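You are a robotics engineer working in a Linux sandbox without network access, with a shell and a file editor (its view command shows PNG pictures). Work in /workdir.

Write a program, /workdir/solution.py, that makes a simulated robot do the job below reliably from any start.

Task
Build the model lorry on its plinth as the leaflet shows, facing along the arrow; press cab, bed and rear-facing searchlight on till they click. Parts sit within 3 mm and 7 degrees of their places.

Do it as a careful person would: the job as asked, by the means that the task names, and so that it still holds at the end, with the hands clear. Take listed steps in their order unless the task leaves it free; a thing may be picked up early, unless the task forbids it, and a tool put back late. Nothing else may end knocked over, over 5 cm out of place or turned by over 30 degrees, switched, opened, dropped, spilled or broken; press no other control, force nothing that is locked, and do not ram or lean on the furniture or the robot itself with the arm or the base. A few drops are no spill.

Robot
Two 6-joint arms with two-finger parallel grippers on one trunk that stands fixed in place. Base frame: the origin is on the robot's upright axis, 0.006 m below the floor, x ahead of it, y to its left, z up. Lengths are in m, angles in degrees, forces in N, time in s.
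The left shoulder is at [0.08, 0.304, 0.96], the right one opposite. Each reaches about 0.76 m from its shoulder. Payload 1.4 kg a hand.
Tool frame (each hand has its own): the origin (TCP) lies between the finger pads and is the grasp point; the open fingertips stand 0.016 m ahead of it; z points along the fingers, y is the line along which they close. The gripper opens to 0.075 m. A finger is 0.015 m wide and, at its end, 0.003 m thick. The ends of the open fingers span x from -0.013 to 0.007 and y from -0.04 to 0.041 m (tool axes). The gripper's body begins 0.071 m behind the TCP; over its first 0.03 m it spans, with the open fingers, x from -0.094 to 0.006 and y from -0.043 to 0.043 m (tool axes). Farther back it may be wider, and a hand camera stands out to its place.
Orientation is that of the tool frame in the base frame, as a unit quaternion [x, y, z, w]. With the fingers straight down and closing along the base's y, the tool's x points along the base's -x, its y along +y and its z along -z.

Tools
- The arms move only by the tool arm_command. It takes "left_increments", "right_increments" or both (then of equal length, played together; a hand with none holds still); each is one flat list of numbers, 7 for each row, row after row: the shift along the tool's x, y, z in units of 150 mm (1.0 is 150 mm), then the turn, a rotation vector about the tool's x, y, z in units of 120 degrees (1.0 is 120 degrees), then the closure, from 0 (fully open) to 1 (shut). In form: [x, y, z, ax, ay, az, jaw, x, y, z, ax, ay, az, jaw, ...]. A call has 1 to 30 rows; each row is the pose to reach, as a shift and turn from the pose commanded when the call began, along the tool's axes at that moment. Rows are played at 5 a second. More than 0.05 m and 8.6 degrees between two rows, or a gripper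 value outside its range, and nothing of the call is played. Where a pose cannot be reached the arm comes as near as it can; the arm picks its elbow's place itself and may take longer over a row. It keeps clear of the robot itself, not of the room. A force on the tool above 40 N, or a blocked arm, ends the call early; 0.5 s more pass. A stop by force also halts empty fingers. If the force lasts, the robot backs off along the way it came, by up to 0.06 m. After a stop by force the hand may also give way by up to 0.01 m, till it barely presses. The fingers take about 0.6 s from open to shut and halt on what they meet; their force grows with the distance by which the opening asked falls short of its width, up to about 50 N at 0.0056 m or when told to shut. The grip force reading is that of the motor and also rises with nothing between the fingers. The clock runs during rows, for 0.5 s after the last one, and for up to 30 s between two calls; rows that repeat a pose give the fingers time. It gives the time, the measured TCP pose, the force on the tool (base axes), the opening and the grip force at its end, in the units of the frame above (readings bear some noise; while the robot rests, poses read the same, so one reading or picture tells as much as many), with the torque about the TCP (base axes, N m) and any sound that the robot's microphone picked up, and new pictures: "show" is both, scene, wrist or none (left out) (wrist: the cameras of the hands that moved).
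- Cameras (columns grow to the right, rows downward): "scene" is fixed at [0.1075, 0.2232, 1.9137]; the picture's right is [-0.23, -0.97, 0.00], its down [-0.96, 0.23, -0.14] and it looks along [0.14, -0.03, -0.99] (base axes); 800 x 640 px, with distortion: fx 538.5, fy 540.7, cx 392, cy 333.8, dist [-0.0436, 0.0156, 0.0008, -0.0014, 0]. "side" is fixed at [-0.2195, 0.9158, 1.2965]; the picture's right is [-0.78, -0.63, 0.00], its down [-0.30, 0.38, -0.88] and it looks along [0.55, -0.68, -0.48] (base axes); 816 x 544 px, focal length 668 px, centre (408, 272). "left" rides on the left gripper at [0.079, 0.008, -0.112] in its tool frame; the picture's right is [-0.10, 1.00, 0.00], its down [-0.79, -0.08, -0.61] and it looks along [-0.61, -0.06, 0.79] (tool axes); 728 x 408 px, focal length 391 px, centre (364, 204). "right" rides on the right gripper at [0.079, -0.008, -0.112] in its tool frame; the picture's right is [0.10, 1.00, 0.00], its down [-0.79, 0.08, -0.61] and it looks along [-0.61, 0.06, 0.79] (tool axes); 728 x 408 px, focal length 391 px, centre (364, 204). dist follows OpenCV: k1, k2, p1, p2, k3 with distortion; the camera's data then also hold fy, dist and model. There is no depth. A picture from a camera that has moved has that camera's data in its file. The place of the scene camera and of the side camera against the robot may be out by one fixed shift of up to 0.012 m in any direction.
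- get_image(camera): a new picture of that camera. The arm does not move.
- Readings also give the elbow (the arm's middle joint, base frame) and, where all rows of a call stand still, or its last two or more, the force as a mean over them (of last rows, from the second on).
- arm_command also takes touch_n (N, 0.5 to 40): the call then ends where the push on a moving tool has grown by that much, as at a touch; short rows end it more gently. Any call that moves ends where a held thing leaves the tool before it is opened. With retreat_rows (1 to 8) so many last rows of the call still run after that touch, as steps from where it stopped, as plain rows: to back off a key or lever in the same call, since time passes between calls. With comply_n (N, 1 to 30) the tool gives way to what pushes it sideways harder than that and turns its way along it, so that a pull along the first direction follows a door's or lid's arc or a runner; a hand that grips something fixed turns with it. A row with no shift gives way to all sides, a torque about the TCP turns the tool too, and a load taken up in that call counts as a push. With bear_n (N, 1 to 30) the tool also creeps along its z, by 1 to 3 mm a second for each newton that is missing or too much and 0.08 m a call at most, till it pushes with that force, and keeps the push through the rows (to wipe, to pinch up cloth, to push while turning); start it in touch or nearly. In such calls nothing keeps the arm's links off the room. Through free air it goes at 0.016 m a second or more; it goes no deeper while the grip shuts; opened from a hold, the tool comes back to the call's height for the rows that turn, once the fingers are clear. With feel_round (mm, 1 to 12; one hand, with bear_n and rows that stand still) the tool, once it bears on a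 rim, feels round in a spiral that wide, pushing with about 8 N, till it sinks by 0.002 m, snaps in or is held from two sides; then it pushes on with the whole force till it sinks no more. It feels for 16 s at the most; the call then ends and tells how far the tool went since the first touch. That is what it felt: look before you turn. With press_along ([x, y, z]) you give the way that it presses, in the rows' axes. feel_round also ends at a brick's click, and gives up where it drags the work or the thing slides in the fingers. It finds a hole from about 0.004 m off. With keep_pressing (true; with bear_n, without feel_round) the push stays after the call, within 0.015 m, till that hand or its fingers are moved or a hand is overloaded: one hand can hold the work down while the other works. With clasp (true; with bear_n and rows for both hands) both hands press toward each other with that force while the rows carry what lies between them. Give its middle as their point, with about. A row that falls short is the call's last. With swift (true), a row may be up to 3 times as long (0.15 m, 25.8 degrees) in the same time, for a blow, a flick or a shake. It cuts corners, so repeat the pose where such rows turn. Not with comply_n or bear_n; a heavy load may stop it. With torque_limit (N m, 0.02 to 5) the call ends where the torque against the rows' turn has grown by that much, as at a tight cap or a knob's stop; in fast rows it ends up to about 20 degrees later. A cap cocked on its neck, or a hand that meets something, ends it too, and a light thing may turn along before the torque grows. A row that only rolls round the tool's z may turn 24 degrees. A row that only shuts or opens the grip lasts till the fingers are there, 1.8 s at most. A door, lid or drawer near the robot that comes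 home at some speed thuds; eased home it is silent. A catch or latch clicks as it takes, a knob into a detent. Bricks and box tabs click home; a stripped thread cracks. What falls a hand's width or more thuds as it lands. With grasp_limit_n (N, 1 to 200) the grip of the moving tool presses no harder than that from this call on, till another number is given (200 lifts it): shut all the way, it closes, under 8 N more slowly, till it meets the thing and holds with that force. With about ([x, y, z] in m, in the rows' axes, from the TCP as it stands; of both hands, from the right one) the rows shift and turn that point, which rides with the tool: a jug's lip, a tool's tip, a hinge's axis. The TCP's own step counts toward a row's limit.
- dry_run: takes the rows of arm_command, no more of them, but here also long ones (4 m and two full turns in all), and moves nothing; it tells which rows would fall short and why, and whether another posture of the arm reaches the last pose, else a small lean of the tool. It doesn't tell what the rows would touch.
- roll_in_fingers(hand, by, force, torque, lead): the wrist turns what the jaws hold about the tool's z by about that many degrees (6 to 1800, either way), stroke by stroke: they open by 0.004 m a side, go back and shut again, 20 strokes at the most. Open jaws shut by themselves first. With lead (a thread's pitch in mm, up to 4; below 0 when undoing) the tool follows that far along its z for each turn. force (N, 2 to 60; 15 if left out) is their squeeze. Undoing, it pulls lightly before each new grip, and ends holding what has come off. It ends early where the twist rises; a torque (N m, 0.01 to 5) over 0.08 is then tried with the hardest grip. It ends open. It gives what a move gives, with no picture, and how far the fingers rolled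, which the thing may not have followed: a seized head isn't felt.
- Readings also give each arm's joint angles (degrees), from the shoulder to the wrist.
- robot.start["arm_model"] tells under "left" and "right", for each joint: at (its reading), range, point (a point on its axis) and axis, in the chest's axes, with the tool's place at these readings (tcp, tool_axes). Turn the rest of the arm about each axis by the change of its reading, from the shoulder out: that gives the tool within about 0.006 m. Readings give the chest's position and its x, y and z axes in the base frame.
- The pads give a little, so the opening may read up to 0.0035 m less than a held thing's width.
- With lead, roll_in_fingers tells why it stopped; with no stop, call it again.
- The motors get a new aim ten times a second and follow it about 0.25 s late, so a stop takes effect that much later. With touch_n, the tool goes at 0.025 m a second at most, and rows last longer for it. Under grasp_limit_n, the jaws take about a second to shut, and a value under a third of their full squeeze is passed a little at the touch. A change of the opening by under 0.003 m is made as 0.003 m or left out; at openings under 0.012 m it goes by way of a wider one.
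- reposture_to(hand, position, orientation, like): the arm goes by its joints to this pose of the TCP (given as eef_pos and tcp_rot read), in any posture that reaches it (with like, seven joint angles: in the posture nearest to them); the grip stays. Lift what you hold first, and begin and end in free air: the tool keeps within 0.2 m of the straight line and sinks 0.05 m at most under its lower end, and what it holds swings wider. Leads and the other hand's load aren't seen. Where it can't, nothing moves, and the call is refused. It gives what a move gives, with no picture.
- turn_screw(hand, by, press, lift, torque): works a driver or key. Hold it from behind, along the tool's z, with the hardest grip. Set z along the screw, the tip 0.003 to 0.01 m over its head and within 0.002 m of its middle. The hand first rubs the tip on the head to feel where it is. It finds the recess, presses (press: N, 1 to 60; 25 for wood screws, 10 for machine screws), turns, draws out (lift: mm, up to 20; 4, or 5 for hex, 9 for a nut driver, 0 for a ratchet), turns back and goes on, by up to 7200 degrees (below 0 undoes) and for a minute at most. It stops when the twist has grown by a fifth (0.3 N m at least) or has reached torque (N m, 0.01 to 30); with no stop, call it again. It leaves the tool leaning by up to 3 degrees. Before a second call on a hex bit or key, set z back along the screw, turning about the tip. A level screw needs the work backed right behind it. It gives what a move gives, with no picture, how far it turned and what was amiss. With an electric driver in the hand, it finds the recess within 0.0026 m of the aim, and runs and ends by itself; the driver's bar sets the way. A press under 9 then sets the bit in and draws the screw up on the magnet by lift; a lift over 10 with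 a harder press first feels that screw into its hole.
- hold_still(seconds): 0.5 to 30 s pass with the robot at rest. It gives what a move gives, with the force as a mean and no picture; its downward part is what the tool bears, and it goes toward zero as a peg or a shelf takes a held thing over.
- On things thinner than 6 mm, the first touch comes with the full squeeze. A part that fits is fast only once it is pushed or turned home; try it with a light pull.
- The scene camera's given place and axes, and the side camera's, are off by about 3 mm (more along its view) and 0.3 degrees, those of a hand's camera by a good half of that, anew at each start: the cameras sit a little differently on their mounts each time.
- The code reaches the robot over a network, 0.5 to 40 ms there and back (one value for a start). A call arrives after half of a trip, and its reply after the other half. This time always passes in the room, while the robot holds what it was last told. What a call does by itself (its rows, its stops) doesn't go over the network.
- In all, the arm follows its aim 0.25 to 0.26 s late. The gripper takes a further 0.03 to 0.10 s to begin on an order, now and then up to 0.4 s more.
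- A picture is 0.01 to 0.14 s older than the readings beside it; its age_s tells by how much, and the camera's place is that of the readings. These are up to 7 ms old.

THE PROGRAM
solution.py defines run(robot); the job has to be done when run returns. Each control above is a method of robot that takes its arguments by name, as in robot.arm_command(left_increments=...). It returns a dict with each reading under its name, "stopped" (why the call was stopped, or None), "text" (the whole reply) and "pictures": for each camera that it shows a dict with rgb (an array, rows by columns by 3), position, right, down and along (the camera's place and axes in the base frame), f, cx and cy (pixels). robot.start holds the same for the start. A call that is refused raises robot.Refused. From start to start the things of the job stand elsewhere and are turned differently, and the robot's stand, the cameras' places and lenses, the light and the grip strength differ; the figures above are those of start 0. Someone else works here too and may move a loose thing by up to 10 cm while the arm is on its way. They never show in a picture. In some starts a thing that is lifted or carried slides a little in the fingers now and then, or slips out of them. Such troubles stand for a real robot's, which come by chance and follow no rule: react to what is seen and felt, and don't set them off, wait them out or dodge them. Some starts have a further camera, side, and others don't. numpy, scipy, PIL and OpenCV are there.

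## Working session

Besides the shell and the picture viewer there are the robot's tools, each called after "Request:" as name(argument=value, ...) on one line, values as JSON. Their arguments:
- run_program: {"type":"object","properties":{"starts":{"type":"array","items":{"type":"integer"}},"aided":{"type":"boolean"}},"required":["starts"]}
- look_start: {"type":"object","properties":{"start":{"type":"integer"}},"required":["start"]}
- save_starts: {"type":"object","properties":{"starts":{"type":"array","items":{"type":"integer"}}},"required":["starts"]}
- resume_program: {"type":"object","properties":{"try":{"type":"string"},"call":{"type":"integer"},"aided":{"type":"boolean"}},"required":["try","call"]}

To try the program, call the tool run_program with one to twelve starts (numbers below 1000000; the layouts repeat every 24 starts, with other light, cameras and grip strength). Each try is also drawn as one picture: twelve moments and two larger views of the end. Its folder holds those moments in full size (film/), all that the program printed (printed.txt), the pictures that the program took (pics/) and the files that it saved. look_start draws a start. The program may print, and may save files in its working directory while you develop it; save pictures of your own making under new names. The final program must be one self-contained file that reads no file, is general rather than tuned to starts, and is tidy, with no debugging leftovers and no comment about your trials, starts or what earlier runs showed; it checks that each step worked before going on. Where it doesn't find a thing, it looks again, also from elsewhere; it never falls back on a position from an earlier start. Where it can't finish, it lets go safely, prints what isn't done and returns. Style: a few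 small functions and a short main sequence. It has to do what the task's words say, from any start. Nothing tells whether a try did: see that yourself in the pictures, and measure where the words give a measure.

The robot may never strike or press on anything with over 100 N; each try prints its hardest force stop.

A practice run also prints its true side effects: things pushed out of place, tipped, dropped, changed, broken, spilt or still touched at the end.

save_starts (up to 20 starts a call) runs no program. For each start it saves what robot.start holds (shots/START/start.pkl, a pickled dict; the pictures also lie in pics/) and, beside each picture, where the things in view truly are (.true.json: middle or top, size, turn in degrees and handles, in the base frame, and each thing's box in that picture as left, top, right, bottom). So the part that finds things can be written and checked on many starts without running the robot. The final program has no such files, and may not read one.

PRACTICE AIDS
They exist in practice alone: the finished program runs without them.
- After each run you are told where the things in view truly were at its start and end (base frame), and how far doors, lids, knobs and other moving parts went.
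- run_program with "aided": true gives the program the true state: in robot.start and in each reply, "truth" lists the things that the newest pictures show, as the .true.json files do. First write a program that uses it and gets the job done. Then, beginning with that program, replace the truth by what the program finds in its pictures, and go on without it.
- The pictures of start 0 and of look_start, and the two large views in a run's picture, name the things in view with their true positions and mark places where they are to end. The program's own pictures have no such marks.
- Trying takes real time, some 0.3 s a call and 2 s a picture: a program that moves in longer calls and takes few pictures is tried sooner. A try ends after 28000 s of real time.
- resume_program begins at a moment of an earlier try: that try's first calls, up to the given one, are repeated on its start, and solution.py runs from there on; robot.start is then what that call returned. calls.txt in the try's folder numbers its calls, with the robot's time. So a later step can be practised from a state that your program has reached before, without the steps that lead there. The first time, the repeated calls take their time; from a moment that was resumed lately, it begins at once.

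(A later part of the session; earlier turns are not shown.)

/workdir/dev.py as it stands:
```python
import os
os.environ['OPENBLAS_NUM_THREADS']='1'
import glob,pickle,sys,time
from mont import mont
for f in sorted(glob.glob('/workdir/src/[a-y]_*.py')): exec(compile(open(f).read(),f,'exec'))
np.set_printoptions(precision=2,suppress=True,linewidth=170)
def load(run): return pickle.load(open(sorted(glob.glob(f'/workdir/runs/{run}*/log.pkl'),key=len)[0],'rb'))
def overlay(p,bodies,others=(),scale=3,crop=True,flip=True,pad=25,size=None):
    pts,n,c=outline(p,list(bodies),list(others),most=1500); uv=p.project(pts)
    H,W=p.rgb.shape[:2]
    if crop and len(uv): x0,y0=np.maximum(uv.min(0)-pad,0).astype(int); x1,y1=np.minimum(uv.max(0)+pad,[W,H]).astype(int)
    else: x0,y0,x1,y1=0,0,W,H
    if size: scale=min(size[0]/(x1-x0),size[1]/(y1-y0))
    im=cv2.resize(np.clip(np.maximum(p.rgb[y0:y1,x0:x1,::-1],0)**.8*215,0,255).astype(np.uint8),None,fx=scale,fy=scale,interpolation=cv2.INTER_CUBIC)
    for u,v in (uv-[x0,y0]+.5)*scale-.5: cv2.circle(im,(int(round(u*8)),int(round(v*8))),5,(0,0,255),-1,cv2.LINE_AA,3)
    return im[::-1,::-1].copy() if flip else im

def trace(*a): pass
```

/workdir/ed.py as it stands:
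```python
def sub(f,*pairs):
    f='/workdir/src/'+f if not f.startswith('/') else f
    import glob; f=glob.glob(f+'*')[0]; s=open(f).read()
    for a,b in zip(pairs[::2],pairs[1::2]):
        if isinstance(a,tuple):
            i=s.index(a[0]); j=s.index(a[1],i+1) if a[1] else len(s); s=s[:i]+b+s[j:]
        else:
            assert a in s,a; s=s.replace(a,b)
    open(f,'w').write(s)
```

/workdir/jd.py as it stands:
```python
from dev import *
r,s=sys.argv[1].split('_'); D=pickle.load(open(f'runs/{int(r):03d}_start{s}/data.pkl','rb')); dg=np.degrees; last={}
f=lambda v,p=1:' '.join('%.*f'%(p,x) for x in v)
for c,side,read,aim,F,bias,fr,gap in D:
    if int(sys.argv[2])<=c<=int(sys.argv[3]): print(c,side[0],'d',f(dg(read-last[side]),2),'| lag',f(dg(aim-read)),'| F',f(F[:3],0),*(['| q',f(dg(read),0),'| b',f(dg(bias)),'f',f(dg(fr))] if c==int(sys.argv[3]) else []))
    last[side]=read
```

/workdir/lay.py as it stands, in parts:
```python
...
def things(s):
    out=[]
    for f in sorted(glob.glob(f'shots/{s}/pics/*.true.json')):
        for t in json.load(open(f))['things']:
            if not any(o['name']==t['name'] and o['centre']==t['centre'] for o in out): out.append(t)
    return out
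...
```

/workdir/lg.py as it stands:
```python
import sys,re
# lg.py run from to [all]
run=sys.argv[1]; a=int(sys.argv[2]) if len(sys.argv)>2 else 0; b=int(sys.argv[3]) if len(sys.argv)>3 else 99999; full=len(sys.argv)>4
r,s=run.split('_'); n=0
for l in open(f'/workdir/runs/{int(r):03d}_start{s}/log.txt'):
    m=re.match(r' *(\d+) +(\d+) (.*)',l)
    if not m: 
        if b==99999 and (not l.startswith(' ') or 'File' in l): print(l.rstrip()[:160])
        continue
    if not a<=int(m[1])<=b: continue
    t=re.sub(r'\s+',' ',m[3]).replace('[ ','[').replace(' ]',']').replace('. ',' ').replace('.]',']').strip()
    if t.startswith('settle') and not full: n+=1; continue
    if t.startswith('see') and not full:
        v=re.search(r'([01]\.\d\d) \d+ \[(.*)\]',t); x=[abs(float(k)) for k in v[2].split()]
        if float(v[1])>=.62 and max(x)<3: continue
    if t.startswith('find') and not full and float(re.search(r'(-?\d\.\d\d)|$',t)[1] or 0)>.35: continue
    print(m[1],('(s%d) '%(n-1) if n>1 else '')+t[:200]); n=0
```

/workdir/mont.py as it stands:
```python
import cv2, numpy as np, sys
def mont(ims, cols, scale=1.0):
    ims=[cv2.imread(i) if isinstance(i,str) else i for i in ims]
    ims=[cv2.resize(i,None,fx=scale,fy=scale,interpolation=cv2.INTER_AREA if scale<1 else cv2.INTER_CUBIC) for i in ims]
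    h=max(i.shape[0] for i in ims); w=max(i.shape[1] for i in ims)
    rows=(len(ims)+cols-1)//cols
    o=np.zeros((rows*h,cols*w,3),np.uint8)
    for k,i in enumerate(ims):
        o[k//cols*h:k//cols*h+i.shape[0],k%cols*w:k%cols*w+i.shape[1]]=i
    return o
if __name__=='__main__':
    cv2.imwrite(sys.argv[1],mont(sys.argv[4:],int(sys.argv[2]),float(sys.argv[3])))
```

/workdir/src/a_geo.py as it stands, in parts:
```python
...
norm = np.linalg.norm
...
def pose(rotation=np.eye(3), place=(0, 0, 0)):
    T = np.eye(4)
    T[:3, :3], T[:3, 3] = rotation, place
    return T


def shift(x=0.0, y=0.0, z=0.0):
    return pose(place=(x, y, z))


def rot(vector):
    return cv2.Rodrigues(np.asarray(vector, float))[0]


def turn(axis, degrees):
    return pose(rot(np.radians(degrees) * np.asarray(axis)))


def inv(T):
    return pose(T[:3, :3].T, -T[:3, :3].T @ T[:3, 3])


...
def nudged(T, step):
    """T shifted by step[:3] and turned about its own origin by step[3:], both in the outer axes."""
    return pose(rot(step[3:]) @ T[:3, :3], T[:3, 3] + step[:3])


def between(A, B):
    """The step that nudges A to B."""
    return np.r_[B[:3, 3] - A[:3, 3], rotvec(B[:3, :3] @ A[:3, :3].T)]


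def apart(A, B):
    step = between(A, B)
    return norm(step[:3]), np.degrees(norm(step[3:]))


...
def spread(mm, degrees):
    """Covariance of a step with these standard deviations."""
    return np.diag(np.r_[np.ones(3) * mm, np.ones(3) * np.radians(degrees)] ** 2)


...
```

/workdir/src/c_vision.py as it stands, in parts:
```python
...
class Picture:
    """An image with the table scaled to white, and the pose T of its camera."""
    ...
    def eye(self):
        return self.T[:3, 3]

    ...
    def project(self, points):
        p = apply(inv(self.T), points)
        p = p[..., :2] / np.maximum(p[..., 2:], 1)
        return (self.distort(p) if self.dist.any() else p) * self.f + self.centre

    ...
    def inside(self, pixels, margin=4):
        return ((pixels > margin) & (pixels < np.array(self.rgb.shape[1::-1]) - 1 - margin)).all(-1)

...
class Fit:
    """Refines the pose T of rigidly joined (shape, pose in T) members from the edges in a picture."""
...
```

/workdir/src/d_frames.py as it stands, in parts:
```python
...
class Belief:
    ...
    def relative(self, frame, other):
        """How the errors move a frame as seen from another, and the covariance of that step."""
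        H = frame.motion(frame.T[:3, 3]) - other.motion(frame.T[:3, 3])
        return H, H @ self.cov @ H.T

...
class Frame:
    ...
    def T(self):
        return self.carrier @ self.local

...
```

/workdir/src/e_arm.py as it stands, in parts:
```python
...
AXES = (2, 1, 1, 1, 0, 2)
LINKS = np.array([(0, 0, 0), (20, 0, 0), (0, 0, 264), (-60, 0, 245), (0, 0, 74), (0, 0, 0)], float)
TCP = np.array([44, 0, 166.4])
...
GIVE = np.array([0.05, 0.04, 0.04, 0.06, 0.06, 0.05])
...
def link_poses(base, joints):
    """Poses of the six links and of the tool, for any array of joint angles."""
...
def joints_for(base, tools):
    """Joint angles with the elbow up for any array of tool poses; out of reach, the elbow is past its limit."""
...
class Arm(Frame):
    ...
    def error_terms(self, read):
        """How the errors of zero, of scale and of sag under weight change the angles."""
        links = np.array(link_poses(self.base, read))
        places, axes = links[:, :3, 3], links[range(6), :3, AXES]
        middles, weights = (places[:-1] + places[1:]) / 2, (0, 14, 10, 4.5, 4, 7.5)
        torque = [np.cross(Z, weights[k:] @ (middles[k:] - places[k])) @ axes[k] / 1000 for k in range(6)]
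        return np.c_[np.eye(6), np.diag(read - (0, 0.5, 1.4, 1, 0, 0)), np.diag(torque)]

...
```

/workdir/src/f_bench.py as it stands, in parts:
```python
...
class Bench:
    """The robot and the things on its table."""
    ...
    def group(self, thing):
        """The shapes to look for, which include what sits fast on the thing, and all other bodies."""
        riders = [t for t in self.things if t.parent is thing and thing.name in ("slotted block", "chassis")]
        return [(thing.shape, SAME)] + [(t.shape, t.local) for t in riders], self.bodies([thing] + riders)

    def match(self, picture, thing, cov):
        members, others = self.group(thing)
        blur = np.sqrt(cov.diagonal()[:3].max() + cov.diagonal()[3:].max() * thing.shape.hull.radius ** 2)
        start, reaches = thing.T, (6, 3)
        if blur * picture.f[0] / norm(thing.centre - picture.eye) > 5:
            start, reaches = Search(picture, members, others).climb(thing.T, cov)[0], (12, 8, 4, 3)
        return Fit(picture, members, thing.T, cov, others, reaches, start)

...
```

Request:
run_program(starts=[0,1,2,9])

```text
start 0: the program ran to its end; ended at 629 s after 313 calls; force stops 0; side effects: none; picture: runs/011_start0/film.png
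truly, at the start (base frame, m): wheel axle middle [0.264, 0.182, 0.767], turned 6.0 degrees; wheel axle middle [0.452, 0.456, 0.767], turned 127.0 degrees; wheel axle middle [0.452, 0.626, 0.767], turned 0.0 degrees; lorry chassis middle [0.252, 0.461, 0.764], turned -75.0 degrees; model radiator middle [0.577, 0.029, 0.766], turned 88.0 degrees; lorry bonnet middle [0.455, -0.31, 0.764], turned 100.0 degrees; spare wheel middle [0.113, 0.498, 0.753], turned -135.0 degrees; side board middle [0.532, -0.09, 0.768], turned -100.0 degrees; side board middle [0.568, -0.097, 0.768], turned -100.0 degrees; tail board middle [0.603, -0.103, 0.768], turned -100.0 degrees; lorry cab middle [0.363, -0.183, 0.77], turned 162.0 degrees; lorry bed middle [0.358, 0.019, 0.772], turned 142.0 degrees; searchlight middle [0.545, -0.25, 0.764], turned -56.0 degrees; slotted block middle [0.568, -0.097, 0.755], turned -100.0 degrees; leaflet middle [0.689, 0.324, 0.879], turned -75.0 degrees
truly, at the end (base frame, m): wheel axle middle [0.396, 0.278, 0.781], turned 104.0 degrees; wheel axle middle [0.436, 0.119, 0.781], turned 104.0 degrees; wheel axle middle [0.424, 0.165, 0.781], turned -76.0 degrees; lorry chassis middle [0.413, 0.208, 0.793], turned -76.0 degrees; model radiator middle [0.573, 0.018, 0.755], turned 89.0 degrees; lorry bonnet middle [0.396, 0.276, 0.819], turned 104.0 degrees; spare wheel middle [0.113, 0.498, 0.753], turned -135.0 degrees; side board middle [0.532, -0.09, 0.768], turned -100.0 degrees; side board middle [0.568, -0.097, 0.768], turned -100.0 degrees; tail board middle [0.603, -0.103, 0.768], turned -100.0 degrees; lorry cab middle [0.363, -0.183, 0.77], turned 162.0 degrees; lorry bed middle [0.358, 0.019, 0.772], turned 142.0 degrees; searchlight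 middle [0.545, -0.25, 0.764], turned -56.0 degrees; slotted block middle [0.568, -0.097, 0.755], turned -100.0 degrees; leaflet middle [0.689, 0.324, 0.879], turned -75.0 degrees; paint bottle middle [0.888, -0.195, 0.817], turned -76.0 degrees
bot))
         ~~~~^^^^^^^^^^^
  File "solution.py", line 1531, in run
    mount(bench, seat, [s.part for s in seats])
    ~~~~~^^^^^^^^^^^^^^^^^^^^^^^^^^^^^^^^^^^^^^
  File "solution.py", line 1523, in mount
    raise Trouble(f"the {part.name} is not on")
<run_path>.Trouble: the radiator is not on

start 1: the program ran to its end; ended at 707 s after 354 calls; force stops 0; side effects: none; picture: runs/011_start1/film.png
truly, at the start (base frame, m): wheel axle middle [0.405, 0.188, 0.758], turned -84.0 degrees; wheel axle middle [0.484, 0.314, 0.758], turned 82.0 degrees; wheel axle middle [0.494, 0.439, 0.758], turned -153.0 degrees; lorry chassis middle [0.24, 0.326, 0.755], turned -75.0 degrees; model radiator middle [0.216, -0.036, 0.757], turned 108.0 degrees; lorry bonnet middle [0.32, -0.06, 0.755], turned -103.0 degrees; spare wheel middle [0.512, 0.053, 0.744], turned 174.0 degrees; side board middle [0.517, -0.289, 0.759], turned -89.0 degrees; side board middle [0.553, -0.289, 0.759], turned -89.0 degrees; tail board middle [0.589, -0.288, 0.759], turned -89.0 degrees; lorry cab middle [0.39, -0.296, 0.761], turned -6.0 degrees; lorry bed middle [0.258, -0.234, 0.762], turned 69.0 degrees; searchlight middle [0.417, -0.396, 0.755], turned -76.0 degrees; slotted block middle [0.553, -0.289, 0.746], turned -89.0 degrees
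truly, at the end (base frame, m): wheel axle middle [0.405, 0.065, 0.772], turned -86.0 degrees; wheel axle middle [0.418, -0.099, 0.772], turned 94.0 degrees; wheel axle middle [0.414, -0.051, 0.772], turned -86.0 degrees; lorry chassis middle [0.41, -0.007, 0.784], turned -86.0 degrees; model radiator middle [0.216, -0.036, 0.757], turned 108.0 degrees; lorry bonnet middle [0.405, 0.062, 0.81], turned -85.0 degrees; spare wheel middle [0.512, 0.053, 0.744], turned 174.0 degrees; side board middle [0.517, -0.289, 0.759], turned -89.0 degrees; side board middle [0.553, -0.289, 0.759], turned -89.0 degrees; tail board middle [0.589, -0.288, 0.759], turned -89.0 degrees; lorry cab middle [0.39, -0.296, 0.761], turned -6.0 degrees; lorry bed middle [0.258, -0.234, 0.762], turned 69.0 degrees; searchlight middle [0.417, -0.396, 0.755], turned -76.0 degrees; slotted block middle [0.553, -0.289, 0.746], turned -89.0 degrees
bot))
         ~~~~^^^^^^^^^^^
  File "solution.py", line 1531, in run
    mount(bench, seat, [s.part for s in seats])
    ~~~~~^^^^^^^^^^^^^^^^^^^^^^^^^^^^^^^^^^^^^^
  File "solution.py", line 1523, in mount
    raise Trouble(f"the {part.name} is not on")
<run_path>.Trouble: the radiator is not on

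start 2: the program ran to its end; ended at 313 s after 138 calls; force stops 0; side effects: none; picture: runs/011_start2/film.png
truly, at the start (base frame, m): wheel axle middle [0.561, 0.189, 0.762], turned 67.0 degrees; wheel axle middle [0.48, 0.278, 0.761], turned -98.0 degrees; wheel axle middle [0.475, 0.385, 0.761], turned -166.0 degrees; lorry chassis middle [0.329, 0.327, 0.758], turned -84.0 degrees; model radiator middle [0.454, -0.306, 0.76], turned 28.0 degrees; lorry bonnet middle [0.37, -0.345, 0.758], turned -14.0 degrees; spare wheel middle [0.585, 0.279, 0.747], turned 75.0 degrees; side board middle [0.528, -0.265, 0.762], turned -75.0 degrees; side board middle [0.563, -0.256, 0.762], turned -75.0 degrees; tail board middle [0.597, -0.246, 0.762], turned -75.0 degrees; lorry cab middle [0.586, -0.449, 0.764], turned 123.0 degrees; lorry bed middle [0.359, -0.064, 0.765], turned 75.0 degrees; searchlight middle [0.341, -0.244, 0.758], turned 135.0 degrees; slotted block middle [0.563, -0.256, 0.749], turned -75.0 degrees
truly, at the end (base frame, m): wheel axle middle [0.561, 0.189, 0.762], turned 67.0 degrees; wheel axle middle [0.48, 0.278, 0.761], turned -98.0 degrees; wheel axle middle [0.475, 0.385, 0.761], turned -166.0 degrees; lorry chassis middle [0.329, 0.327, 0.758], turned -84.0 degrees; model radiator middle [0.454, -0.306, 0.76], turned 28.0 degrees; lorry bonnet middle [0.37, -0.345, 0.758], turned -14.0 degrees; spare wheel middle [0.585, 0.279, 0.747], turned 75.0 degrees; side board middle [0.528, -0.265, 0.762], turned -75.0 degrees; side board middle [0.563, -0.256, 0.762], turned -75.0 degrees; tail board middle [0.597, -0.246, 0.762], turned -75.0 degrees; lorry cab middle [0.586, -0.449, 0.764], turned 123.0 degrees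; lorry bed middle [0.359, -0.064, 0.765], turned 75.0 degrees; searchlight middle [0.341, -0.244, 0.758], turned 135.0 degrees; leaflet middle [0.774, -0.011, 0.873], turned -80.0 degrees; coloured pencil middle [0.827, 0.492, 0.744], turned 14.0 degrees; slotted block middle [0.563, -0.256, 0.749], turned -75.0 degrees
R(robot))
         ~~~~^^^^^^^^^^^
  File "solution.py", line 1531, in run
    mount(bench, seat, [s.part for s in seats])
    ~~~~~^^^^^^^^^^^^^^^^^^^^^^^^^^^^^^^^^^^^^^
  File "solution.py", line 1523, in mount
    raise Trouble(f"the {part.name} is not on")
<run_path>.Trouble: the axle is not on

start 9: the program ran to its end; ended at 274 s after 161 calls; force stops 0; side effects: lorry axle1 is still touched; picture: runs/011_start9/film.png
truly, at the start (base frame, m): wheel axle middle [0.583, 0.246, 0.757], turned -160.0 degrees; wheel axle middle [0.391, 0.049, 0.757], turned -171.0 degrees; wheel axle middle [0.674, 0.378, 0.757], turned 7.0 degrees; lorry chassis middle [0.411, 0.404, 0.754], turned -92.0 degrees; model radiator middle [0.398, -0.055, 0.756], turned -119.0 degrees; lorry bonnet middle [0.301, -0.044, 0.754], turned -39.0 degrees; spare wheel middle [0.643, 0.09, 0.743], turned 30.0 degrees; side board middle [0.547, -0.321, 0.758], turned -71.0 degrees; side board middle [0.581, -0.309, 0.758], turned -71.0 degrees; tail board middle [0.615, -0.298, 0.758], turned -71.0 degrees; lorry cab middle [0.359, -0.372, 0.76], turned -82.0 degrees; lorry bed middle [0.346, -0.176, 0.761], turned 86.0 degrees; searchlight middle [0.494, -0.203, 0.755], turned -15.0 degrees; slotted block middle [0.581, -0.309, 0.745], turned -71.0 degrees
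truly, at the end (base frame, m): wheel axle middle [0.583, 0.246, 0.757], turned -160.0 degrees; wheel axle middle [0.543, 0.062, 0.774], turned -100.0 degrees; wheel axle middle [0.674, 0.378, 0.757], turned 7.0 degrees; lorry chassis middle [0.411, 0.404, 0.754], turned -92.0 degrees; model radiator middle [0.398, -0.055, 0.756], turned -119.0 degrees; lorry bonnet middle [0.301, -0.044, 0.754], turned -39.0 degrees; spare wheel middle [0.643, 0.09, 0.743], turned 30.0 degrees; side board middle [0.547, -0.321, 0.758], turned -71.0 degrees; side board middle [0.581, -0.309, 0.758], turned -71.0 degrees; tail board middle [0.615, -0.298, 0.758], turned -71.0 degrees; lorry cab middle [0.359, -0.372, 0.76], turned -82.0 degrees; lorry bed middle [0.346, -0.176, 0.761], turned 86.0 degrees; searchlight middle [0.494, -0.203, 0.755], turned -15.0 degrees; leaflet middle [0.814, -0.032, 0.869], turned -93.0 degrees; slotted block middle [0.581, -0.309, 0.745], turned -71.0 degrees
~~~~~^^^^^^^^^^^^^^^^^^^^^^^^^^^^^^^^^^^^^^
  File "solution.py", line 1507, in mount
    insert(bench, part, place, move)
    ~~~~~~^^^^^^^^^^^^^^^^^^^^^^^^^^
  File "solution.py", line 1470, in insert
    raise Trouble(f"the {part.name} does not go in")
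<run_path>.Trouble: the axle does not go in
```

```bash
cd /workdir; python3 lg.py 11_0 190 290| cut -c1-110 | tail -32; echo; python3 lg.py 11_1 215 290 | cut -c1-110| tail -22; echo; python3 lg.py 11_2 0 60|cut -c1-110 | tail -12; echo; python3 lg.py 11_9 28 85 | cut -c1-110
```

```text
193 (s1) gripped 46.3 47 [-0.4 -1 0.9 -0.3 0.2 -0.1]
201 (s2) hover [0.1 0.8 4.3 0.3 -0.5 -0.2]
202 sunk [-0.9 -0.9 0.1 -0.2 -0.2 -0.2]
203 LOWERED bonnet 0 [-0.9 -0.9 0.1 -0.1 -0.1 -0.2]
213 PLAN bonnet 2.6 [('l', 47, 0)]
225 (s6) gripped 46.3 47 [0 -0.4 0.2 -0.1 -0.2 -0.1]
229 doubted
234 (s3) hover [-0.1 -1.4 11.2 -0.3 -0.2 -0.6]
235 sunk [0.4 0.6 5.4 0.6 -0.5 -0.6]
236 bore2 [-0.6 -0.7 1 -0.2 0.1 0.2]
237 LOWERED bonnet 0 [-0.3 -0.1 1 -0.3 0.1 0.1]
242 PLACED bonnet [-0.2 -0 1.4 -0.7 0.1 0]
248 PLAN radiator 6.5 [('l', 42.2, 20)]
251 doubted
251 see l radiator 0.80 472 [8.1 -1.5 1.2 -0 -0.1 0.1]
255 (s2) doubted
255 see l radiator 0.77 492 [3.9 -1.1 1.2 -0.1 -0.1 0.1]
267 (s9) see l radiator 0.04 571 [0 -0 -0.1 -0 0 -0]
267 TROUBLE the radiator is not where it was
274 find l radiator 0.23 0.17 0.15 [549.5 10 746] [-0 -0 1]
277 find l radiator 0.26 0.19 0.16 [566.4 13.1 746] [-0 -0 1]
277 TROUBLE the radiator is not where it was
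283 find l radiator 0.22 0.17 0.14 [555.3 10.2 745.4] [-0 0 1]
286 find l radiator 0.25 0.19 0.16 [565.6 12.9 745.5] [-0 0 1]
286 TROUBLE the radiator is not where it was

216 find s paint bottle 0.03 0.03 0.03 [884 -27.8 735.2] [0 -0 1]
219 PLAN bonnet 3.4 [('l', 47, 9)]
227 (s1) doubted
231 (s2) doubted
234 (s1) gripped 46.2 47 [0.6 -0.7 -0.4 0.6 0.1 0.4]
248 (s8) hover [-1.2 -0.9 12.2 0.1 0 -0.9]
249 sunk [-0.4 0.2 8.5 0.6 -0.3 -0.9]
250 bore [-0.2 0.4 2 0.9 -0.6 -0.8]
251 bore2 [0.1 0.3 1.3 -0.4 0.2 0.2]
252 see l bonnet 0.59 900 [-0 -0 0 -0 -0 -0]
252 LOWERED bonnet 0 [-0.3 0.3 1 -0.3 0.2 0]
257 PLACED bonnet [-0.2 0.1 0.9 -0.6 0.2 0.1]
260 find s paint bottle 0.03 0.03 0.03 [883.6 -28.4 735.5] [0 -0 1]
263 PLAN radiator 9.9 [('l', 62.2, 20)]
283 (s11) see l radiator 0.52 447 [-0.7 0.1 0.4 0.1 0 -0]
283 TROUBLE the radiator is not where it was
286 find s paint bottle 0.03 0.03 0.03 [885 -28.6 735.6] [0 -0 1]
289 PLAN radiator 9.6 [('l', 62.2, 20)]

23 see r plinth 0.90 1434 [4.7 2.3 6.3 -1.2 -0.2 0.2]
25 see r plinth 0.93 1462 [1.6 3.6 2.7 -0.1 -0 0.1]
30 calibrated right [0.7 -0.1 0.9 -1.5 -3.2 -0.3 -0.1 0.1 -0.2 -0.1 -0.1 -0 0 0 0 0 0 -0] 734.76 [507.6 46.6 7
34 see l axle 0.73 436 [1.1 -1.2 -4.2 0.4 0.5 0.7]
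34 PLAN axle 6.3 [('l', 12, 9)]
37 doubted
37 see l axle 0.69 644 [7.1 -0.2 2.2 -0 -0.3 0.2]
43 (s3) see l axle 0.58 762 [0.4 0.9 0 0.1 -0 -0.1]
43 TROUBLE the axle is not where it was
50 PLAN axle 6.3 [('l', 12, 9)]
53 doubted
53 see l axle 0.69 633 [5 -2.2 2.1 -0.2 -0.4 0]

30 see r plinth 0.91 1589 [-2.1 5.2 4.3 0.6 -1 0.1]
37 calibrated right [-0.4 -0.2 -0 -1.5 0.3 -1.8 -0.1 0.2 -0.2 -0.1 -0.1 0 0 0 0 0.1 0.1 -0] 735.26 [529.9 -25.
40 find s paint bottle 0.03 0.03 0.03 [235.6 -49.9 735] [-0 -0 1]
42 PLAN axle 4.4 [('l', 12, 19)]
54 (s5) gripped 10.8 12 [0.4 0.5 1.1 -0.2 -0.1 0]
58 see l plinth 0.32 846 [-2.7 1.1 1.3 0 -0.4 -0.2]
60 see l plinth 0.24 833 [0.3 -1.3 -0.9 0.4 0.3 -0.1]
64 (s3) see l axle 0.59 630 [-0 -0 0 -0 -0 -0]
64 see l plinth 0.24 783 [-0 -1.1 -1.4 0.4 0.3 -0.1]
64 hover [-0.7 -1.1 4.2 -0.6 -0.5 -0.4]
65 sunk [-0.8 -1.2 4.4 -0.7 -0.5 -0.4]
66 bore [-1.3 -2.8 4.4 -1 -0.4 -0.2]
67 see l axle 0.58 630 [-0 -0 0 -0.1 0 -0]
67 see l plinth 0.24 769 [0.1 -1.4 -0.8 0.3 0.3 -0.2]
67 LOWERED axle 0 [-1.3 -2.8 4.4 -1 -0.4 -0.2]
69 see l plinth 0.26 784 [0.3 -0.9 -1.3 0.4 0.3 -0.2]
72 (s2) see l axle 0.61 630 [-0 -0 0 -0 0 -0]
72 see l plinth 0.25 770 [-0 -1.2 -1 0.3 0.3 -0.2]
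83 (s10) see l axle 0.58 632 [-0 -0 0 -0.1 -0.1 -0]
83 see l plinth 0.23 774 [0.1 -1.2 -1.1 0.3 0.3 -0.1]
83 hover [-0.6 -0.8 3.7 -0.8 -0.3 0.2]
84 sunk [-0.7 -0.9 4.3 -0.8 -0.3 0.2]
85 bore [-0.7 -1.6 3.8 -1 -0.3 0.4]
```

```bash
cd /workdir && cat > rp.py <<'E'
from dev import *
import dev,json
class R: pass
def rdir(run): r,s=run.split('_'); return f'/workdir/runs/{int(r):03d}_start{s}'
def snaps(run): return [int(f[-8:-4]) for f in sorted(glob.glob(rdir(run)+'/ov/*.pkl'))]
def replay(run,call):
    d=rdir(run); S=snaps(run); call=max(c for c in S if c<=call); name,st=pickle.load(open(f'{d}/ov/{call:04d}.pkl','rb'))
    r=R(); r.start=pickle.load(open('/workdir/shots/0/start.pkl','rb')); b=Bench(r); F=b.belief.frames
    for f,(p,l) in zip(F,st['frames']): f.parent=None if p is None else F[p]; f.local=l
    b.belief.cov=st['cov']; b.ground=st['ground']
    for a,x in zip(b.arms,st['arms']): a.__dict__.update(x)
    P=sorted([f for f in glob.glob(d+'/pics/*.png') if int(f.split('/')[-1].split('_')[0])>0],key=lambda f:int(f.split('/')[-1].split('_')[0]))
    f=P[S.index(call)]; assert name in f,(name,f); data=json.load(open(f[:-3]+'json')); data['rgb']=cv2.imread(f)[...,::-1]
    arm={'left':b.arms[0],'right':b.arms[1]}.get(name)
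    return b,Picture(data,arm.camera if arm else b.overhead),arm
E
cat > cal1.py <<'E'
from rp import *
O={}
for run in sys.argv[1:]:
    O[run]=[]; last=None; bl=replay(run,45)[0]
    for c in snaps(run):
        b,p,a=replay(run,c)
        if a is None or (last is not None and np.abs(a.read-last).max()<.05): continue
        last=a.read
        for k,t in enumerate(b.things):
            if t.parent is b.table and t.name in('plinth','chassis','bed','slotted block','bonnet') and p.inside(p.project(t.centre),-50 if k==0 else 40) and norm(t.centre-p.eye)<(600 if k==0 else 400) and apart(t.T,bl.things[k].T)[0]<25:
                f=b.match(p,t,b.belief.relative(t,p.frame)[1]+spread(4,1))
                m,o=b.group(t); f=Fit(p,m,f.T,spread(10,3),o,(4,3,3))
                if f.score>.7 and f.count>250: O[run].append((c,b.arms.index(a),k,a.read,a.aim,a.taken_up,inv(p.T)@f.T,np.kron(np.eye(2),p.T[:3,:3].T)@f.cov@np.kron(np.eye(2),p.T[:3,:3]),f.score))
    print(run,len(O[run]),sum(o[2]==0 for o in O[run]))
pickle.dump(O,open('obs2.pkl','wb'))
E
time python3 cal1.py 11_0 11_1 11_2 11_9
```

```text
11_0 45 31
11_1 42 27
11_2 32 28
11_9 20 17
real	1m6.941s
user	1m4.944s
sys	0m1.491s
```

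```bash
cd /workdir && cat > cal2.py <<'E'
from rp import *
O=pickle.load(open('obs2.pkl','rb'))
def chain(base,q,dl,dr):
    T=shift(*base)
    for k,ax in enumerate(AXES): T=T@pose(rot(dr[k]),LINKS[k]+dl[k])@pose(rot(np.eye(3)[ax]*q[k]))
    return T@shift(*TCP)
r_=np.radians
def prior(m):
    e=r_([2.2]*6+[m.get('scale',.35)]*6+list(np.array([0.01,.06,.06,.3,.3,.3])*m.get('sag',1)))
    return np.r_[e,1.6,1.2,2.2,r_([.2]*3),[m.get('base',0)]*3,[m.get('len',0)]*15,r_([m.get('brot',0)]*3),r_([m.get('skew',0)]*15),r_([m.get('harm',0)]*12),r_([m.get('harm2',0)]*12)]
for run,obs in O.items():
    b=replay(run,45)[0]; ks=sorted({o[2] for o in obs}); TE=[b.arms[o[1]].error_terms(o[3]) for o in obs]
    W=[np.linalg.inv(np.linalg.cholesky(o[7]*4+spread(.5,.12))) for o in obs]
    for name,m in dict(now={},off=dict(scale=0,sag=0),sag=dict(scale=0,sag=5),wide=dict(scale=2,sag=5),base=dict(base=6,brot=.6),len=dict(len=2),skew=dict(skew=.6),harm=dict(harm=1),harm2=dict(harm2=.5)).items():
        pr=prior(m); n=len(pr); P=np.r_[pr,pr,12,np.tile([20,20,.1],len(ks))]; act=np.nonzero(P)[0]
        def res(z):
            x=np.zeros(len(P)); x[act]=z*P[act]; R=[]
            for o,te in zip(obs,TE):
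                a=b.arms[o[1]]; y=x[o[1]*n:][:n]; t=x[2*n+1+3*ks.index(o[2]):][:3]; th=b.things[o[2]]; r=o[3]
                q=o[5]-GIVE*(o[4]-r)+te@y[:18]+y[60:66]*np.sin(r)+y[66:72]*np.cos(r)+y[72:78]*np.sin(2*r)+y[78:84]*np.cos(2*r)
                C=chain(a.base,q,y[24:42].reshape(6,3),y[42:60].reshape(6,3))@nudged(a.camera.local,y[18:24])
                T=shift(th.T[0,3]+t[0],th.T[1,3]+t[1],b.table.T[2,3]+x[2*n]+th.kind.rests[0][2,3])@turn(Z,np.degrees(np.arctan2(th.T[1,0],th.T[0,0])+t[2]))
                R.append(between(o[6],inv(C)@T)*(th.name!='bed'))
            return np.array(R),x
        f=lambda z:np.r_[np.einsum('nij,nj->ni',W,res(z)[0]).ravel(),z]
        z=np.zeros(len(act)); f0=f(z); J=np.array([(f(z+1e-3*e)-f0)*1e3 for e in np.eye(len(z))]).T
        for _ in range(6): z=z-np.linalg.lstsq(J,f(z),rcond=None)[0]
        Rr,x=res(z); print(run,name,'chi %.0f'%(f(z)**2).sum(),(Rr.std(0)*[1,1,1,57,57,57]),'tab %.1f'%(b.table.T[2,3]+x[2*n]),'dpl',x[2*n+1:][:2].round(0),*([np.degrees(x[:18]).round(1)] if name=='wide' else []))
E
time python3 cal2.py
```

```text
11_0 now chi 198 [1.19 0.74 1.6  0.6  0.31 0.19] tab 747.9 dpl [-0. -1.]
11_0 off chi 305 [1.59 0.82 1.98 0.62 0.43 0.23] tab 747.6 dpl [ 1. -1.]
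11_0 sag chi 213 [1.2  0.83 1.6  0.6  0.3  0.19] tab 748.8 dpl [ 1. -1.]
11_0 wide chi 171 [1.12 0.7  1.59 0.57 0.28 0.19] tab 747.0 dpl [-0.  0.] [-0.3  0.3  1.9  1.7 -1.2 -0.3  0.2  0.5 -0.3  0.4  0.9 -0.   0.  -0.1 -0.   0.9  1.5 -0.2]
11_0 base chi 160 [1.08 0.74 1.39 0.52 0.26 0.18] tab 749.8 dpl [ 1. -1.]
11_0 len chi 182 [1.13 0.72 1.53 0.6  0.29 0.19] tab 747.4 dpl [-1.  0.]
11_0 skew chi 175 [1.16 0.65 1.55 0.59 0.31 0.19] tab 748.7 dpl [-1. -1.]
11_0 harm chi 179 [1.04 0.73 1.43 0.6  0.33 0.18] tab 747.7 dpl [-1. -1.]
11_0 harm2 chi 179 [0.95 0.73 1.36 0.59 0.31 0.17] tab 748.1 dpl [-0. -1.]
11_1 now chi 121986 [ 7.21  2.75  3.6   1.63 23.8  23.45] tab 757.6 dpl [-32.  41.]
11_1 off chi 126608 [ 6.38  3.33  3.    1.61 23.87 24.22] tab 728.3 dpl [-5. 10.]
11_1 sag chi 125083 [ 6.88  3.11  3.72  1.71 23.92 23.97] tab 765.3 dpl [-17.  16.]
11_1 wide chi 119987 [ 7.52  2.81  4.03  1.94 23.77 23.15] tab 762.2 dpl [-44.  60.] [  5.4   8.   26.7 -13.2  -0.6  -4.6   7.3  12.2  -7.7  -2.8   6.9  -3.4  -0.   -2.3  -0.4  -2.9   3.5 -35.9]
11_1 base chi 120735 [ 7.43  2.93  3.73  2.48 23.95 23.17] tab 753.7 dpl [-28.  26.]
11_1 len chi 121290 [ 7.38  2.76  3.56  1.64 23.81 23.44] tab 744.9 dpl [-41.  40.]
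11_1 skew chi 118742 [ 7.56  3.29  3.75  1.46 23.42 22.99] tab 752.8 dpl [-34.  39.]
11_1 harm chi 119097 [ 7.58  2.63  4.41  1.56 23.68 23.  ] tab 777.6 dpl [-40.  61.]
11_1 harm2 chi 118244 [ 7.61  2.48  4.32  1.7  23.64 22.83] tab 781.0 dpl [-42.  59.]
11_2 now chi 958 [1.66 1.33 1.54 0.28 0.57 0.22] tab 742.1 dpl [ 8. -4.]
11_2 off chi 1578 [2.11 2.4  1.58 0.37 0.47 0.17] tab 732.1 dpl [ 9. -2.]
11_2 sag chi 1193 [1.77 1.63 1.84 0.45 0.64 0.17] tab 752.7 dpl [ 5. -3.]
11_2 wide chi 755 [1.58 1.08 1.68 0.23 0.47 0.19] tab 744.8 dpl [ 6. -0.] [ 0.9  8.9  1.1  3.2 -2.  -4.5 -1.4  4.5 -1.7 -0.   2.4  0.4  0.  -0.8 -0.6  1.8  2.3  2.4]
11_2 base chi 908 [1.69 1.31 1.61 0.24 0.48 0.19] tab 740.2 dpl [ 7. -5.]
11_2 len chi 768 [1.51 1.11 1.3  0.27 0.45 0.17] tab 739.4 dpl [-2.  6.]
11_2 skew chi 685 [1.11 1.26 1.02 0.31 0.42 0.27] tab 740.3 dpl [ 7. -2.]
11_2 harm chi 375 [1.13 0.71 0.77 0.27 0.31 0.18] tab 741.3 dpl [ 9. -4.]
11_2 harm2 chi 308 [0.95 0.73 0.74 0.29 0.31 0.17] tab 742.9 dpl [ 9. -3.]
11_9 now chi 1155 [1.02 3.4  1.53 0.31 0.26 0.4 ] tab 735.7 dpl [2. 0.]
11_9 off chi 1225 [1.16 3.45 1.99 0.31 0.23 0.46] tab 727.2 dpl [ 4. -0.]
11_9 sag chi 1190 [1.03 3.45 1.83 0.34 0.2  0.41] tab 734.4 dpl [2. 1.]
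11_9 wide chi 1011 [0.98 3.08 1.58 0.36 0.38 0.37] tab 740.9 dpl [1. 2.] [ 1.7 -1.9  0.2 -3.1  2.7 -3.5  0.7  1.8 -0.7 -2.7 -4.4 -0.4  0.  -0.1  0.4 -2.4 -7.5 -4.5]
11_9 base chi 1093 [1.05 3.35 1.73 0.3  0.24 0.4 ] tab 736.3 dpl [ 2. -1.]
11_9 len chi 1100 [0.83 3.39 1.43 0.24 0.24 0.4 ] tab 741.3 dpl [ 4. -9.]
11_9 skew chi 371 [0.47 1.44 1.22 0.4  0.19 0.29] tab 739.7 dpl [-3.  6.]
11_9 harm chi 861 [0.95 2.81 1.44 0.29 0.25 0.24] tab 736.0 dpl [4. 2.]
11_9 harm2 chi 670 [0.71 2.42 1.24 0.53 0.32 0.19] tab 735.7 dpl [4. 1.]
real	0m22.379s
user	0m21.919s
sys	0m0.081s
```

```bash
cd /workdir && python3 - <<'E'
from ed import sub
sub('/workdir/cal2.py',("    for name,m in dict(",".items():\n        pr"),"    for name,m in dict(now={},skew=dict(skew=.6),h2=dict(harm=1,harm2=.5,scale=0),all=dict(harm=1,harm2=.5,skew=.6,brot=.6,scale=0),all2=dict(harm=1,harm2=.5,skew=.6,brot=.6,len=2,base=4,scale=0))",
"b=replay(run,45)[0];","b=replay(run,45)[0]; obs=[o for o in obs if b.things[o[2]].name not in('bed','bonnet')];",
"*([np.degrees(x[:18]).round(1)] if name=='wide' else []))","""*([np.degrees(x[42:84]).round(1)] if name=='all' else []))
        if name=='now' and run=='11_9':
            for o,r in zip(obs,Rr): print(o[0],o[1],o[2],np.degrees(o[3]).round(0),(r*[1,1,1,57,57,57]).round(1),'%.2f'%o[8])""")
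E
time python3 cal2.py | sed 's/  */ /g'
```

```text
11_0 now chi 189 [1.42 0.85 1.91 0.66 0.29 0.2 ] tab 748.3 dpl [-0. 0.]
11_0 skew chi 165 [1.36 0.74 1.8 0.65 0.31 0.2 ] tab 749.0 dpl [-1. 0.]
11_0 h2 chi 161 [1.01 0.83 1.54 0.65 0.31 0.17] tab 748.8 dpl [-0. 0.]
11_0 all chi 116 [0.88 0.7 1.22 0.57 0.27 0.17] tab 749.6 dpl [1. 0.] [ 0. -0.5 0. -0.1 0. -0. -0. 0.1 -0.1 0.1 0.1 0.1 -0.1 -0.2 -0.1 -0.1 0. -0. -0.2 0.3 -0.1 -0. 0.1 -0. -0.7 -0.3 0.8 0.4 -0.1 -0.1 0.3 -0.1 -0.2
 0. -0.1 0. 0.2 0.1 0.1 -0. 0.1 0.1]
11_0 all2 chi 109 [0.78 0.7 1.04 0.58 0.25 0.17] tab 749.6 dpl [ 0. -0.]
11_1 now chi 227 [1.62 0.82 2.16 0.82 0.94 0.19] tab 738.6 dpl [ 3. -1.]
11_1 skew chi 174 [1.52 0.72 2.13 0.76 0.9 0.16] tab 737.5 dpl [ 2. -1.]
11_1 h2 chi 176 [1.54 0.66 2.14 0.7 0.88 0.18] tab 740.3 dpl [ 3. -0.]
11_1 all chi 111 [1.48 0.59 2.27 0.46 0.8 0.18] tab 741.6 dpl [4. 0.] [ 0.3 -0.6 -0.1 -0.3 0. -0.1 -0.1 -0. -0.4 -0.1 -0.2 0.1 -0. -0.2 0.4 -0. -0.5 -0.1 -0.3 0. 0. -0.5 0.3 -0.3 0. 0. 0.3 0.1 -0.3 -0.1 -0.3 -0. 0.1
 0.1 -0.3 -0. 0.1 -0. -0.1 0.2 0.1 0.2]
11_1 all2 chi 107 [1.47 0.58 2.29 0.44 0.79 0.18] tab 741.9 dpl [3. 2.]
11_2 now chi 958 [1.77 1.42 1.64 0.3 0.61 0.24] tab 742.1 dpl [ 8. -4.]
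11_2 skew chi 685 [1.19 1.35 1.09 0.33 0.45 0.29] tab 740.3 dpl [ 7. -2.]
11_2 h2 chi 282 [0.99 0.76 0.76 0.3 0.3 0.18] tab 742.8 dpl [ 9. -3.]
11_2 all chi 154 [0.69 0.44 0.47 0.19 0.23 0.13] tab 740.3 dpl [ 9. -2.] [-0.2 -1.1 0.1 -1.3 0.2 0.1 0.6 0.1 0.8 0.3 0.1 -0. -0.1 0.3 -0.5 -0.1 -0.3 -0.2 -1. 0.5 -1.9 1. -0.2 0.3 -0.2 0.1 0.9 0.3 -0.9 -1.4 -0.1 0.1 -1.5
 0.8 0.2 -0.2 -0.2 -0.1 0.6 0.1 -0.3 0.3]
11_2 all2 chi 140 [0.65 0.41 0.39 0.2 0.19 0.12] tab 739.9 dpl [ 6. -1.]
11_9 now chi 1129 [0.98 3.67 1.22 0.31 0.36 0.4 ] tab 737.3 dpl [ 3. -1.]
6 0 0 [ -0. 53. 74. 53. 59. -90.] [ 1.7 -2.4 -0.2 -0.3 0.6 0.3] 0.95
9 0 0 [-60. 57. 66. 56. -51. 91.] [ 1.1 7.1 -2.6 0.4 -0.1 0.5] 0.91
12 0 0 [ -13. 47. 95. 17. 39. -105.] [-0.1 -0.3 -1.4 -0.5 0.3 -0. ] 0.96
15 0 0 [-63. 41. 101. 22. -57. 99.] [ 1.1 6. -2.1 0.3 -0.1 0.6] 0.90
17 0 0 [-54. 76. 26. 82. -42. 103.] [ -1.1 -10.9 3.3 -0.5 -0.4 -1.1] 0.93
19 0 0 [-50. 65. 35. 80. -33. 107.] [-1. -3.4 0.6 -0.2 -0.5 -0.6] 0.98
27 1 0 [ 0. 57. 66. 57. -59. 89.] [-0.1 -1.5 0.3 -0. 0.2 -0.3] 0.93
30 1 0 [ 57. 57. 67. 55. 48. -92.] [-0.4 -0. 0.2 0.1 -0.1 0.1] 0.91
32 1 0 [ 62. 38. 106. 16. 54. -94.] [ 0.4 0.1 0.2 0.1 0. -0.1] 0.89
35 1 0 [ 4. 37. 110. 9. -53. 105.] [ 0.3 1.2 -0.7 -0.3 0.2 0.1] 0.93
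37 1 0 [ 17. 70. 30. 76. -30. 93.] [-0.3 0.1 0.6 -0.6 0.3 0. ] 0.95
42 0 0 [ -6. 46. 117. 11. 56. -96.] [-0.8 1.3 -0.1 -0.6 0.3 0.2] 0.88
46 0 0 [-35. 36. 101. 32. 12. 49.] [-1.5 0.9 0.3 0.1 -0.5 0.3] 0.76
52 0 0 [-36. 41. 100. 27. 12. 48.] [-1.2 0.9 0.1 0. -0.4 0.3] 0.85
56 0 0 [-36. 38. 99. 31. 12. 48.] [-1.3 0.5 -0.2 0.1 -0.5 0.2] 0.77
58 0 0 [-28. 63. 48. 53. -8. -10.] [ 1.2 0.2 0.2 -0.2 0.3 -0.2] 0.86
60 0 0 [-28. 65. 49. 50. -8. -11.] [ 0.9 1. 0.2 -0.4 0.3 -0.2] 0.80
11_9 skew chi 361 [0.39 1.54 1.12 0.4 0.17 0.27] tab 740.9 dpl [-3. 5.]
11_9 h2 chi 626 [0.65 2.58 1.11 0.52 0.34 0.19] tab 736.8 dpl [4. 2.]
11_9 all chi 226 [0.37 1.31 0.93 0.16 0.1 0.13] tab 740.9 dpl [1. 6.] [ 0.7 -0.4 0.1 2.2 -0. -0. 0.2 0.1 -3.5 1. -0.2 -0.3 0.1 -0.4 -0. 0.1 -0.3 -0.3 -0.5 -0.1 0.2 -0.8 0.5 -0.3 1.2 -0.3 0.2 0.3 -0.1 0.3 -1. -0.2 0.3
 0. -0.1 0.3 0. 0. 0.3 0.1 0.2 0. ]
11_9 all2 chi 215 [0.37 1.28 0.9 0.15 0.09 0.12] tab 740.7 dpl [1. 5.]
real	0m14.652s
user	0m14.366s
sys	0m0.073s
```

```bash
cd /workdir && cat > an4.py <<'E'
from rp import *
run='11_9'; b0=replay(run,45)[0]; P=b0['plinth'].T; D=pickle.load(open(rdir(run)+'/data.pkl','rb')); dg=np.degrees
for c in snaps(run):
    b,p,a=replay(run,c)
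    if a is not b.arms[0] or c>125 or 44<c<57: continue
    t=b['plinth']; f=b.match(p,t,b.belief.relative(t,p.frame)[1]+spread(4,1)); m,o=b.group(t); f=Fit(p,m,f.T,spread(10,3),o,(4,3,3))
    T=P@inv(inv(p.T)@f.T)@inv(b0.arms[0].camera.local); d=[x for x in D if x[1]=='left' and x[0]<c]
    print(c,'%.2f'%f.score,dg(joints_for(a.base,T)-a.read),'last',dg(d[-1][2]-d[-2][2])[[0,4]].round(1),'given',(between(link_poses(a.base,a.read)[-1]@b0.arms[0].camera.local,p.given)[:3]).round(1))
print(json.load(open(sorted(glob.glob(rdir(run)+'/pics/*left.json'))[3])).get('age_s'))
E
python3 an4.py | sed 's/  */ /g'; grep -c . runs/011_start9/calls.txt; sed -n 14,22p runs/011_start9/calls.txt | cut -c1-150
```

```text
161
14 69.7 s arm_command
15 69.7 s get_image
16 74.4 s arm_command
17 74.4 s get_image
18 76.3 s arm_command
19 76.3 s get_image
20 77.8 s arm_command
21 77.8 s get_image
22 79.3 s arm_commandTraceback (most recent call last):
  File "/workdir/an4.py", line 7, in <module>
    T=P@inv(inv(p.T)@f.T)@inv(b0.arms[0].camera.local); d=[x for x in D if x[1]=='left' and x[0]<c]
                                                                           ^^^^^^^^^^^^
ValueError: The truth value of an array with more than one element is ambiguous. Use a.any() or a.all()
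```

```bash
cd /workdir && sed -i "s/if x\[1\]=='left'/if len(x)==8 and x[1]=='left'/" an4.py && sed -i "s/gap in D:/gap in [x for x in D if len(x)==8]:/" jd.py && python3 an4.py | sed 's/  */ /g'
```

```text
6 0.95 [ 0.38 -0.35 0.97 -4.01 2.28 -4.35] last [-105.2 59.4] given [-1.1 -0.6 1.5]
9 0.91 [ 0.75 -0.12 0.89 -3.63 2.81 -4.26] last [-16.6 -30.8] given [ 1.4 -0.5 1.7]
12 0.96 [ 0.4 -0.28 0.77 -3.5 2.2 -4.26] last [14.3 27.6] given [-1.3 -1.2 1.3]
15 0.90 [ 0.92 -0.15 0.64 -3.52 2.87 -4.03] last [-16.8 -32.8] given [ 1.1 -0.6 1.8]
17 0.93 [ 2.56 6.95 -12.33 2.22 3.18 -3.5 ] last [ 9.3 15.4] given [ 1.9 -0.5 0.7]
19 0.98 [ 1.63 2.07 -2.58 -2.27 2.88 -3.94] last [3.7 9.3] given [ 1.8 -0.7 0.8]
21 0.98 [ 1.63 2.11 -2.66 -2.18 2.91 -3.94] last [-0. 0.5] given [ 1.6 -0.8 1.1]
23 0.98 [ 1.68 2.11 -2.67 -2.25 2.99 -3.93] last [-0. 0.] given [ 1.6 -0.8 1. ]
42 0.88 [ 0.65 -0.48 0.65 -3.55 2.08 -4.26] last [-110.1 59.1] given [-1.3 -0.7 1.5]
58 0.86 [ 1.26 0.04 1.35 -4.39 2.88 -3.91] last [ 7.6 -19.2] given [-1.2 1.6 -0.2]
60 0.80 [ 1.28 -0.03 1.38 -4.46 2.88 -3.97] last [-0. -0.3] given [-1.5 1.7 -0.1]
64 0.78 [ 1.3 -0.12 1.53 -4.67 2.76 -4.02] last [ 0.1 -0. ] given [-1.3 1.8 -0.5]
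67 0.45 [ 1.25 -2.05 5.24 -7.36 2.86 -3.72] last [ 0. -0.] given [-1.3 1.6 -0.2]
69 0.80 [ 1.32 0.02 1.31 -4.5 2.85 -3.93] last [0. 0.3] given [-1.3 1.9 -0.1]
72 0.37 [ 0.99 -3.96 8.1 -8.06 2.9 -4.01] last [-0. 0.] given [-1.5 1.9 -0.1]
83 0.77 [ 1.28 -0.23 1.77 -4.82 2.77 -3.99] last [ 0. -0.] given [-1.4 1.7 -0.3]
86 0.77 [ 1.3 -0.32 1.75 -4.83 2.81 -4.01] last [-0. -0.1] given [-1.3 1.7 -0.2]
88 0.80 [ 1.15 -0.08 1.43 -4.53 2.85 -3.96] last [0.2 0.7] given [-1.5 1.8 -0.2]
90 0.78 [ 1.21 -0.15 1.55 -4.61 2.8 -4.01] last [-0.1 -0.4] given [-1.6 1.6 -0.1]
93 0.78 [ 1.39 -0.22 1.63 -4.77 2.81 -3.99] last [-0.1 -0.1] given [-1.4 1.5 -0.3]
95 0.80 [ 1.18 0.04 1.26 -4.5 2.73 -4.03] last [0.2 0.3] given [-1.5 1.3 -0.3]
99 0.78 [ 1.35 -0.1 1.48 -4.59 2.8 -3.99] last [-0. 0.1] given [-1.5 1.8 -0.1]
102 0.78 [ 1.4 -0.16 1.52 -4.66 2.86 -4.01] last [-0. 0.] given [-1.4 2. -0.3]
104 0.81 [ 1.31 0.11 1.13 -4.39 2.85 -3.99] last [0.1 0.2] given [-1.1 1.5 -0. ]
111 0.34 [ 1. -6.21 11.84 -9.49 3.02 -4.35] last [-0. -0.1] given [-1.4 1.7 0.2]
114 0.34 [ 0.95 -6.51 12.5 -10.09 3.05 -4.28] last [0. 0.] given [-1.4 1.7 0.2]
117 0.42 [ 1.18 -3.06 6.33 -6.77 2.95 -4.31] last [-0. -0.] given [-1.6 1.5 -0.2]
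119 0.59 [ 1.56 0.47 0.59 -4.22 2.9 -3.9 ] last [0. 0.2] given [-1.4 1.6 -0.1]
122 0.46 [ 1.51 -3.33 8.06 -9.28 3.02 -3.57] last [-0. 0.] given [-1.4 1.9 -0.3]
125 0.41 [ 1.15 -2.47 5.22 -6.08 2.85 -4.33] last [-0. -0.3] given [-1.5 1.7 -0.1]
0.046
```

```bash
cd /workdir && python3 - <<'E'
from ed import sub
sub('/workdir/cal2.py',("    for name,m in dict(",".items():\n        pr"),"    for name,m in dict(sep=dict(sep=3,scale=0,sag=0),sepsag=dict(sep=3,scale=0),sepall=dict(sep=3)",
"m.get('harm2',0)]*12)]","m.get('harm2',0)]*12),r_([m.get('sep',0)]*6)]",
"C=chain(a.base,q,y[24:42].reshape(6,3),y[42:60].reshape(6,3))@","C=pose(link_poses(a.base,q)[-1][:3,:3],link_poses(a.base,q-y[:6]+y[84:90])[-1][:3,3])@",
("*([np.degrees(x[42:84])",None),"*([np.degrees(x[k:k+6]).round(1) for k in (0,84,n,n+84)] if name=='sepsag' else []))\n")
E
time python3 cal2.py | sed 's/  */ /g'
```

```text
  File "/workdir/cal2.py", line 14
    for name,m in dict(sep=dict(sep=3,scale=0,sag=0),sepsag=dict(sep=3,scale=0),sepall=dict(sep=3).items():
                                                                                                          ^
SyntaxError: invalid syntax

real	0m0.042s
user	0m0.036s
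sys	0m0.006s
```

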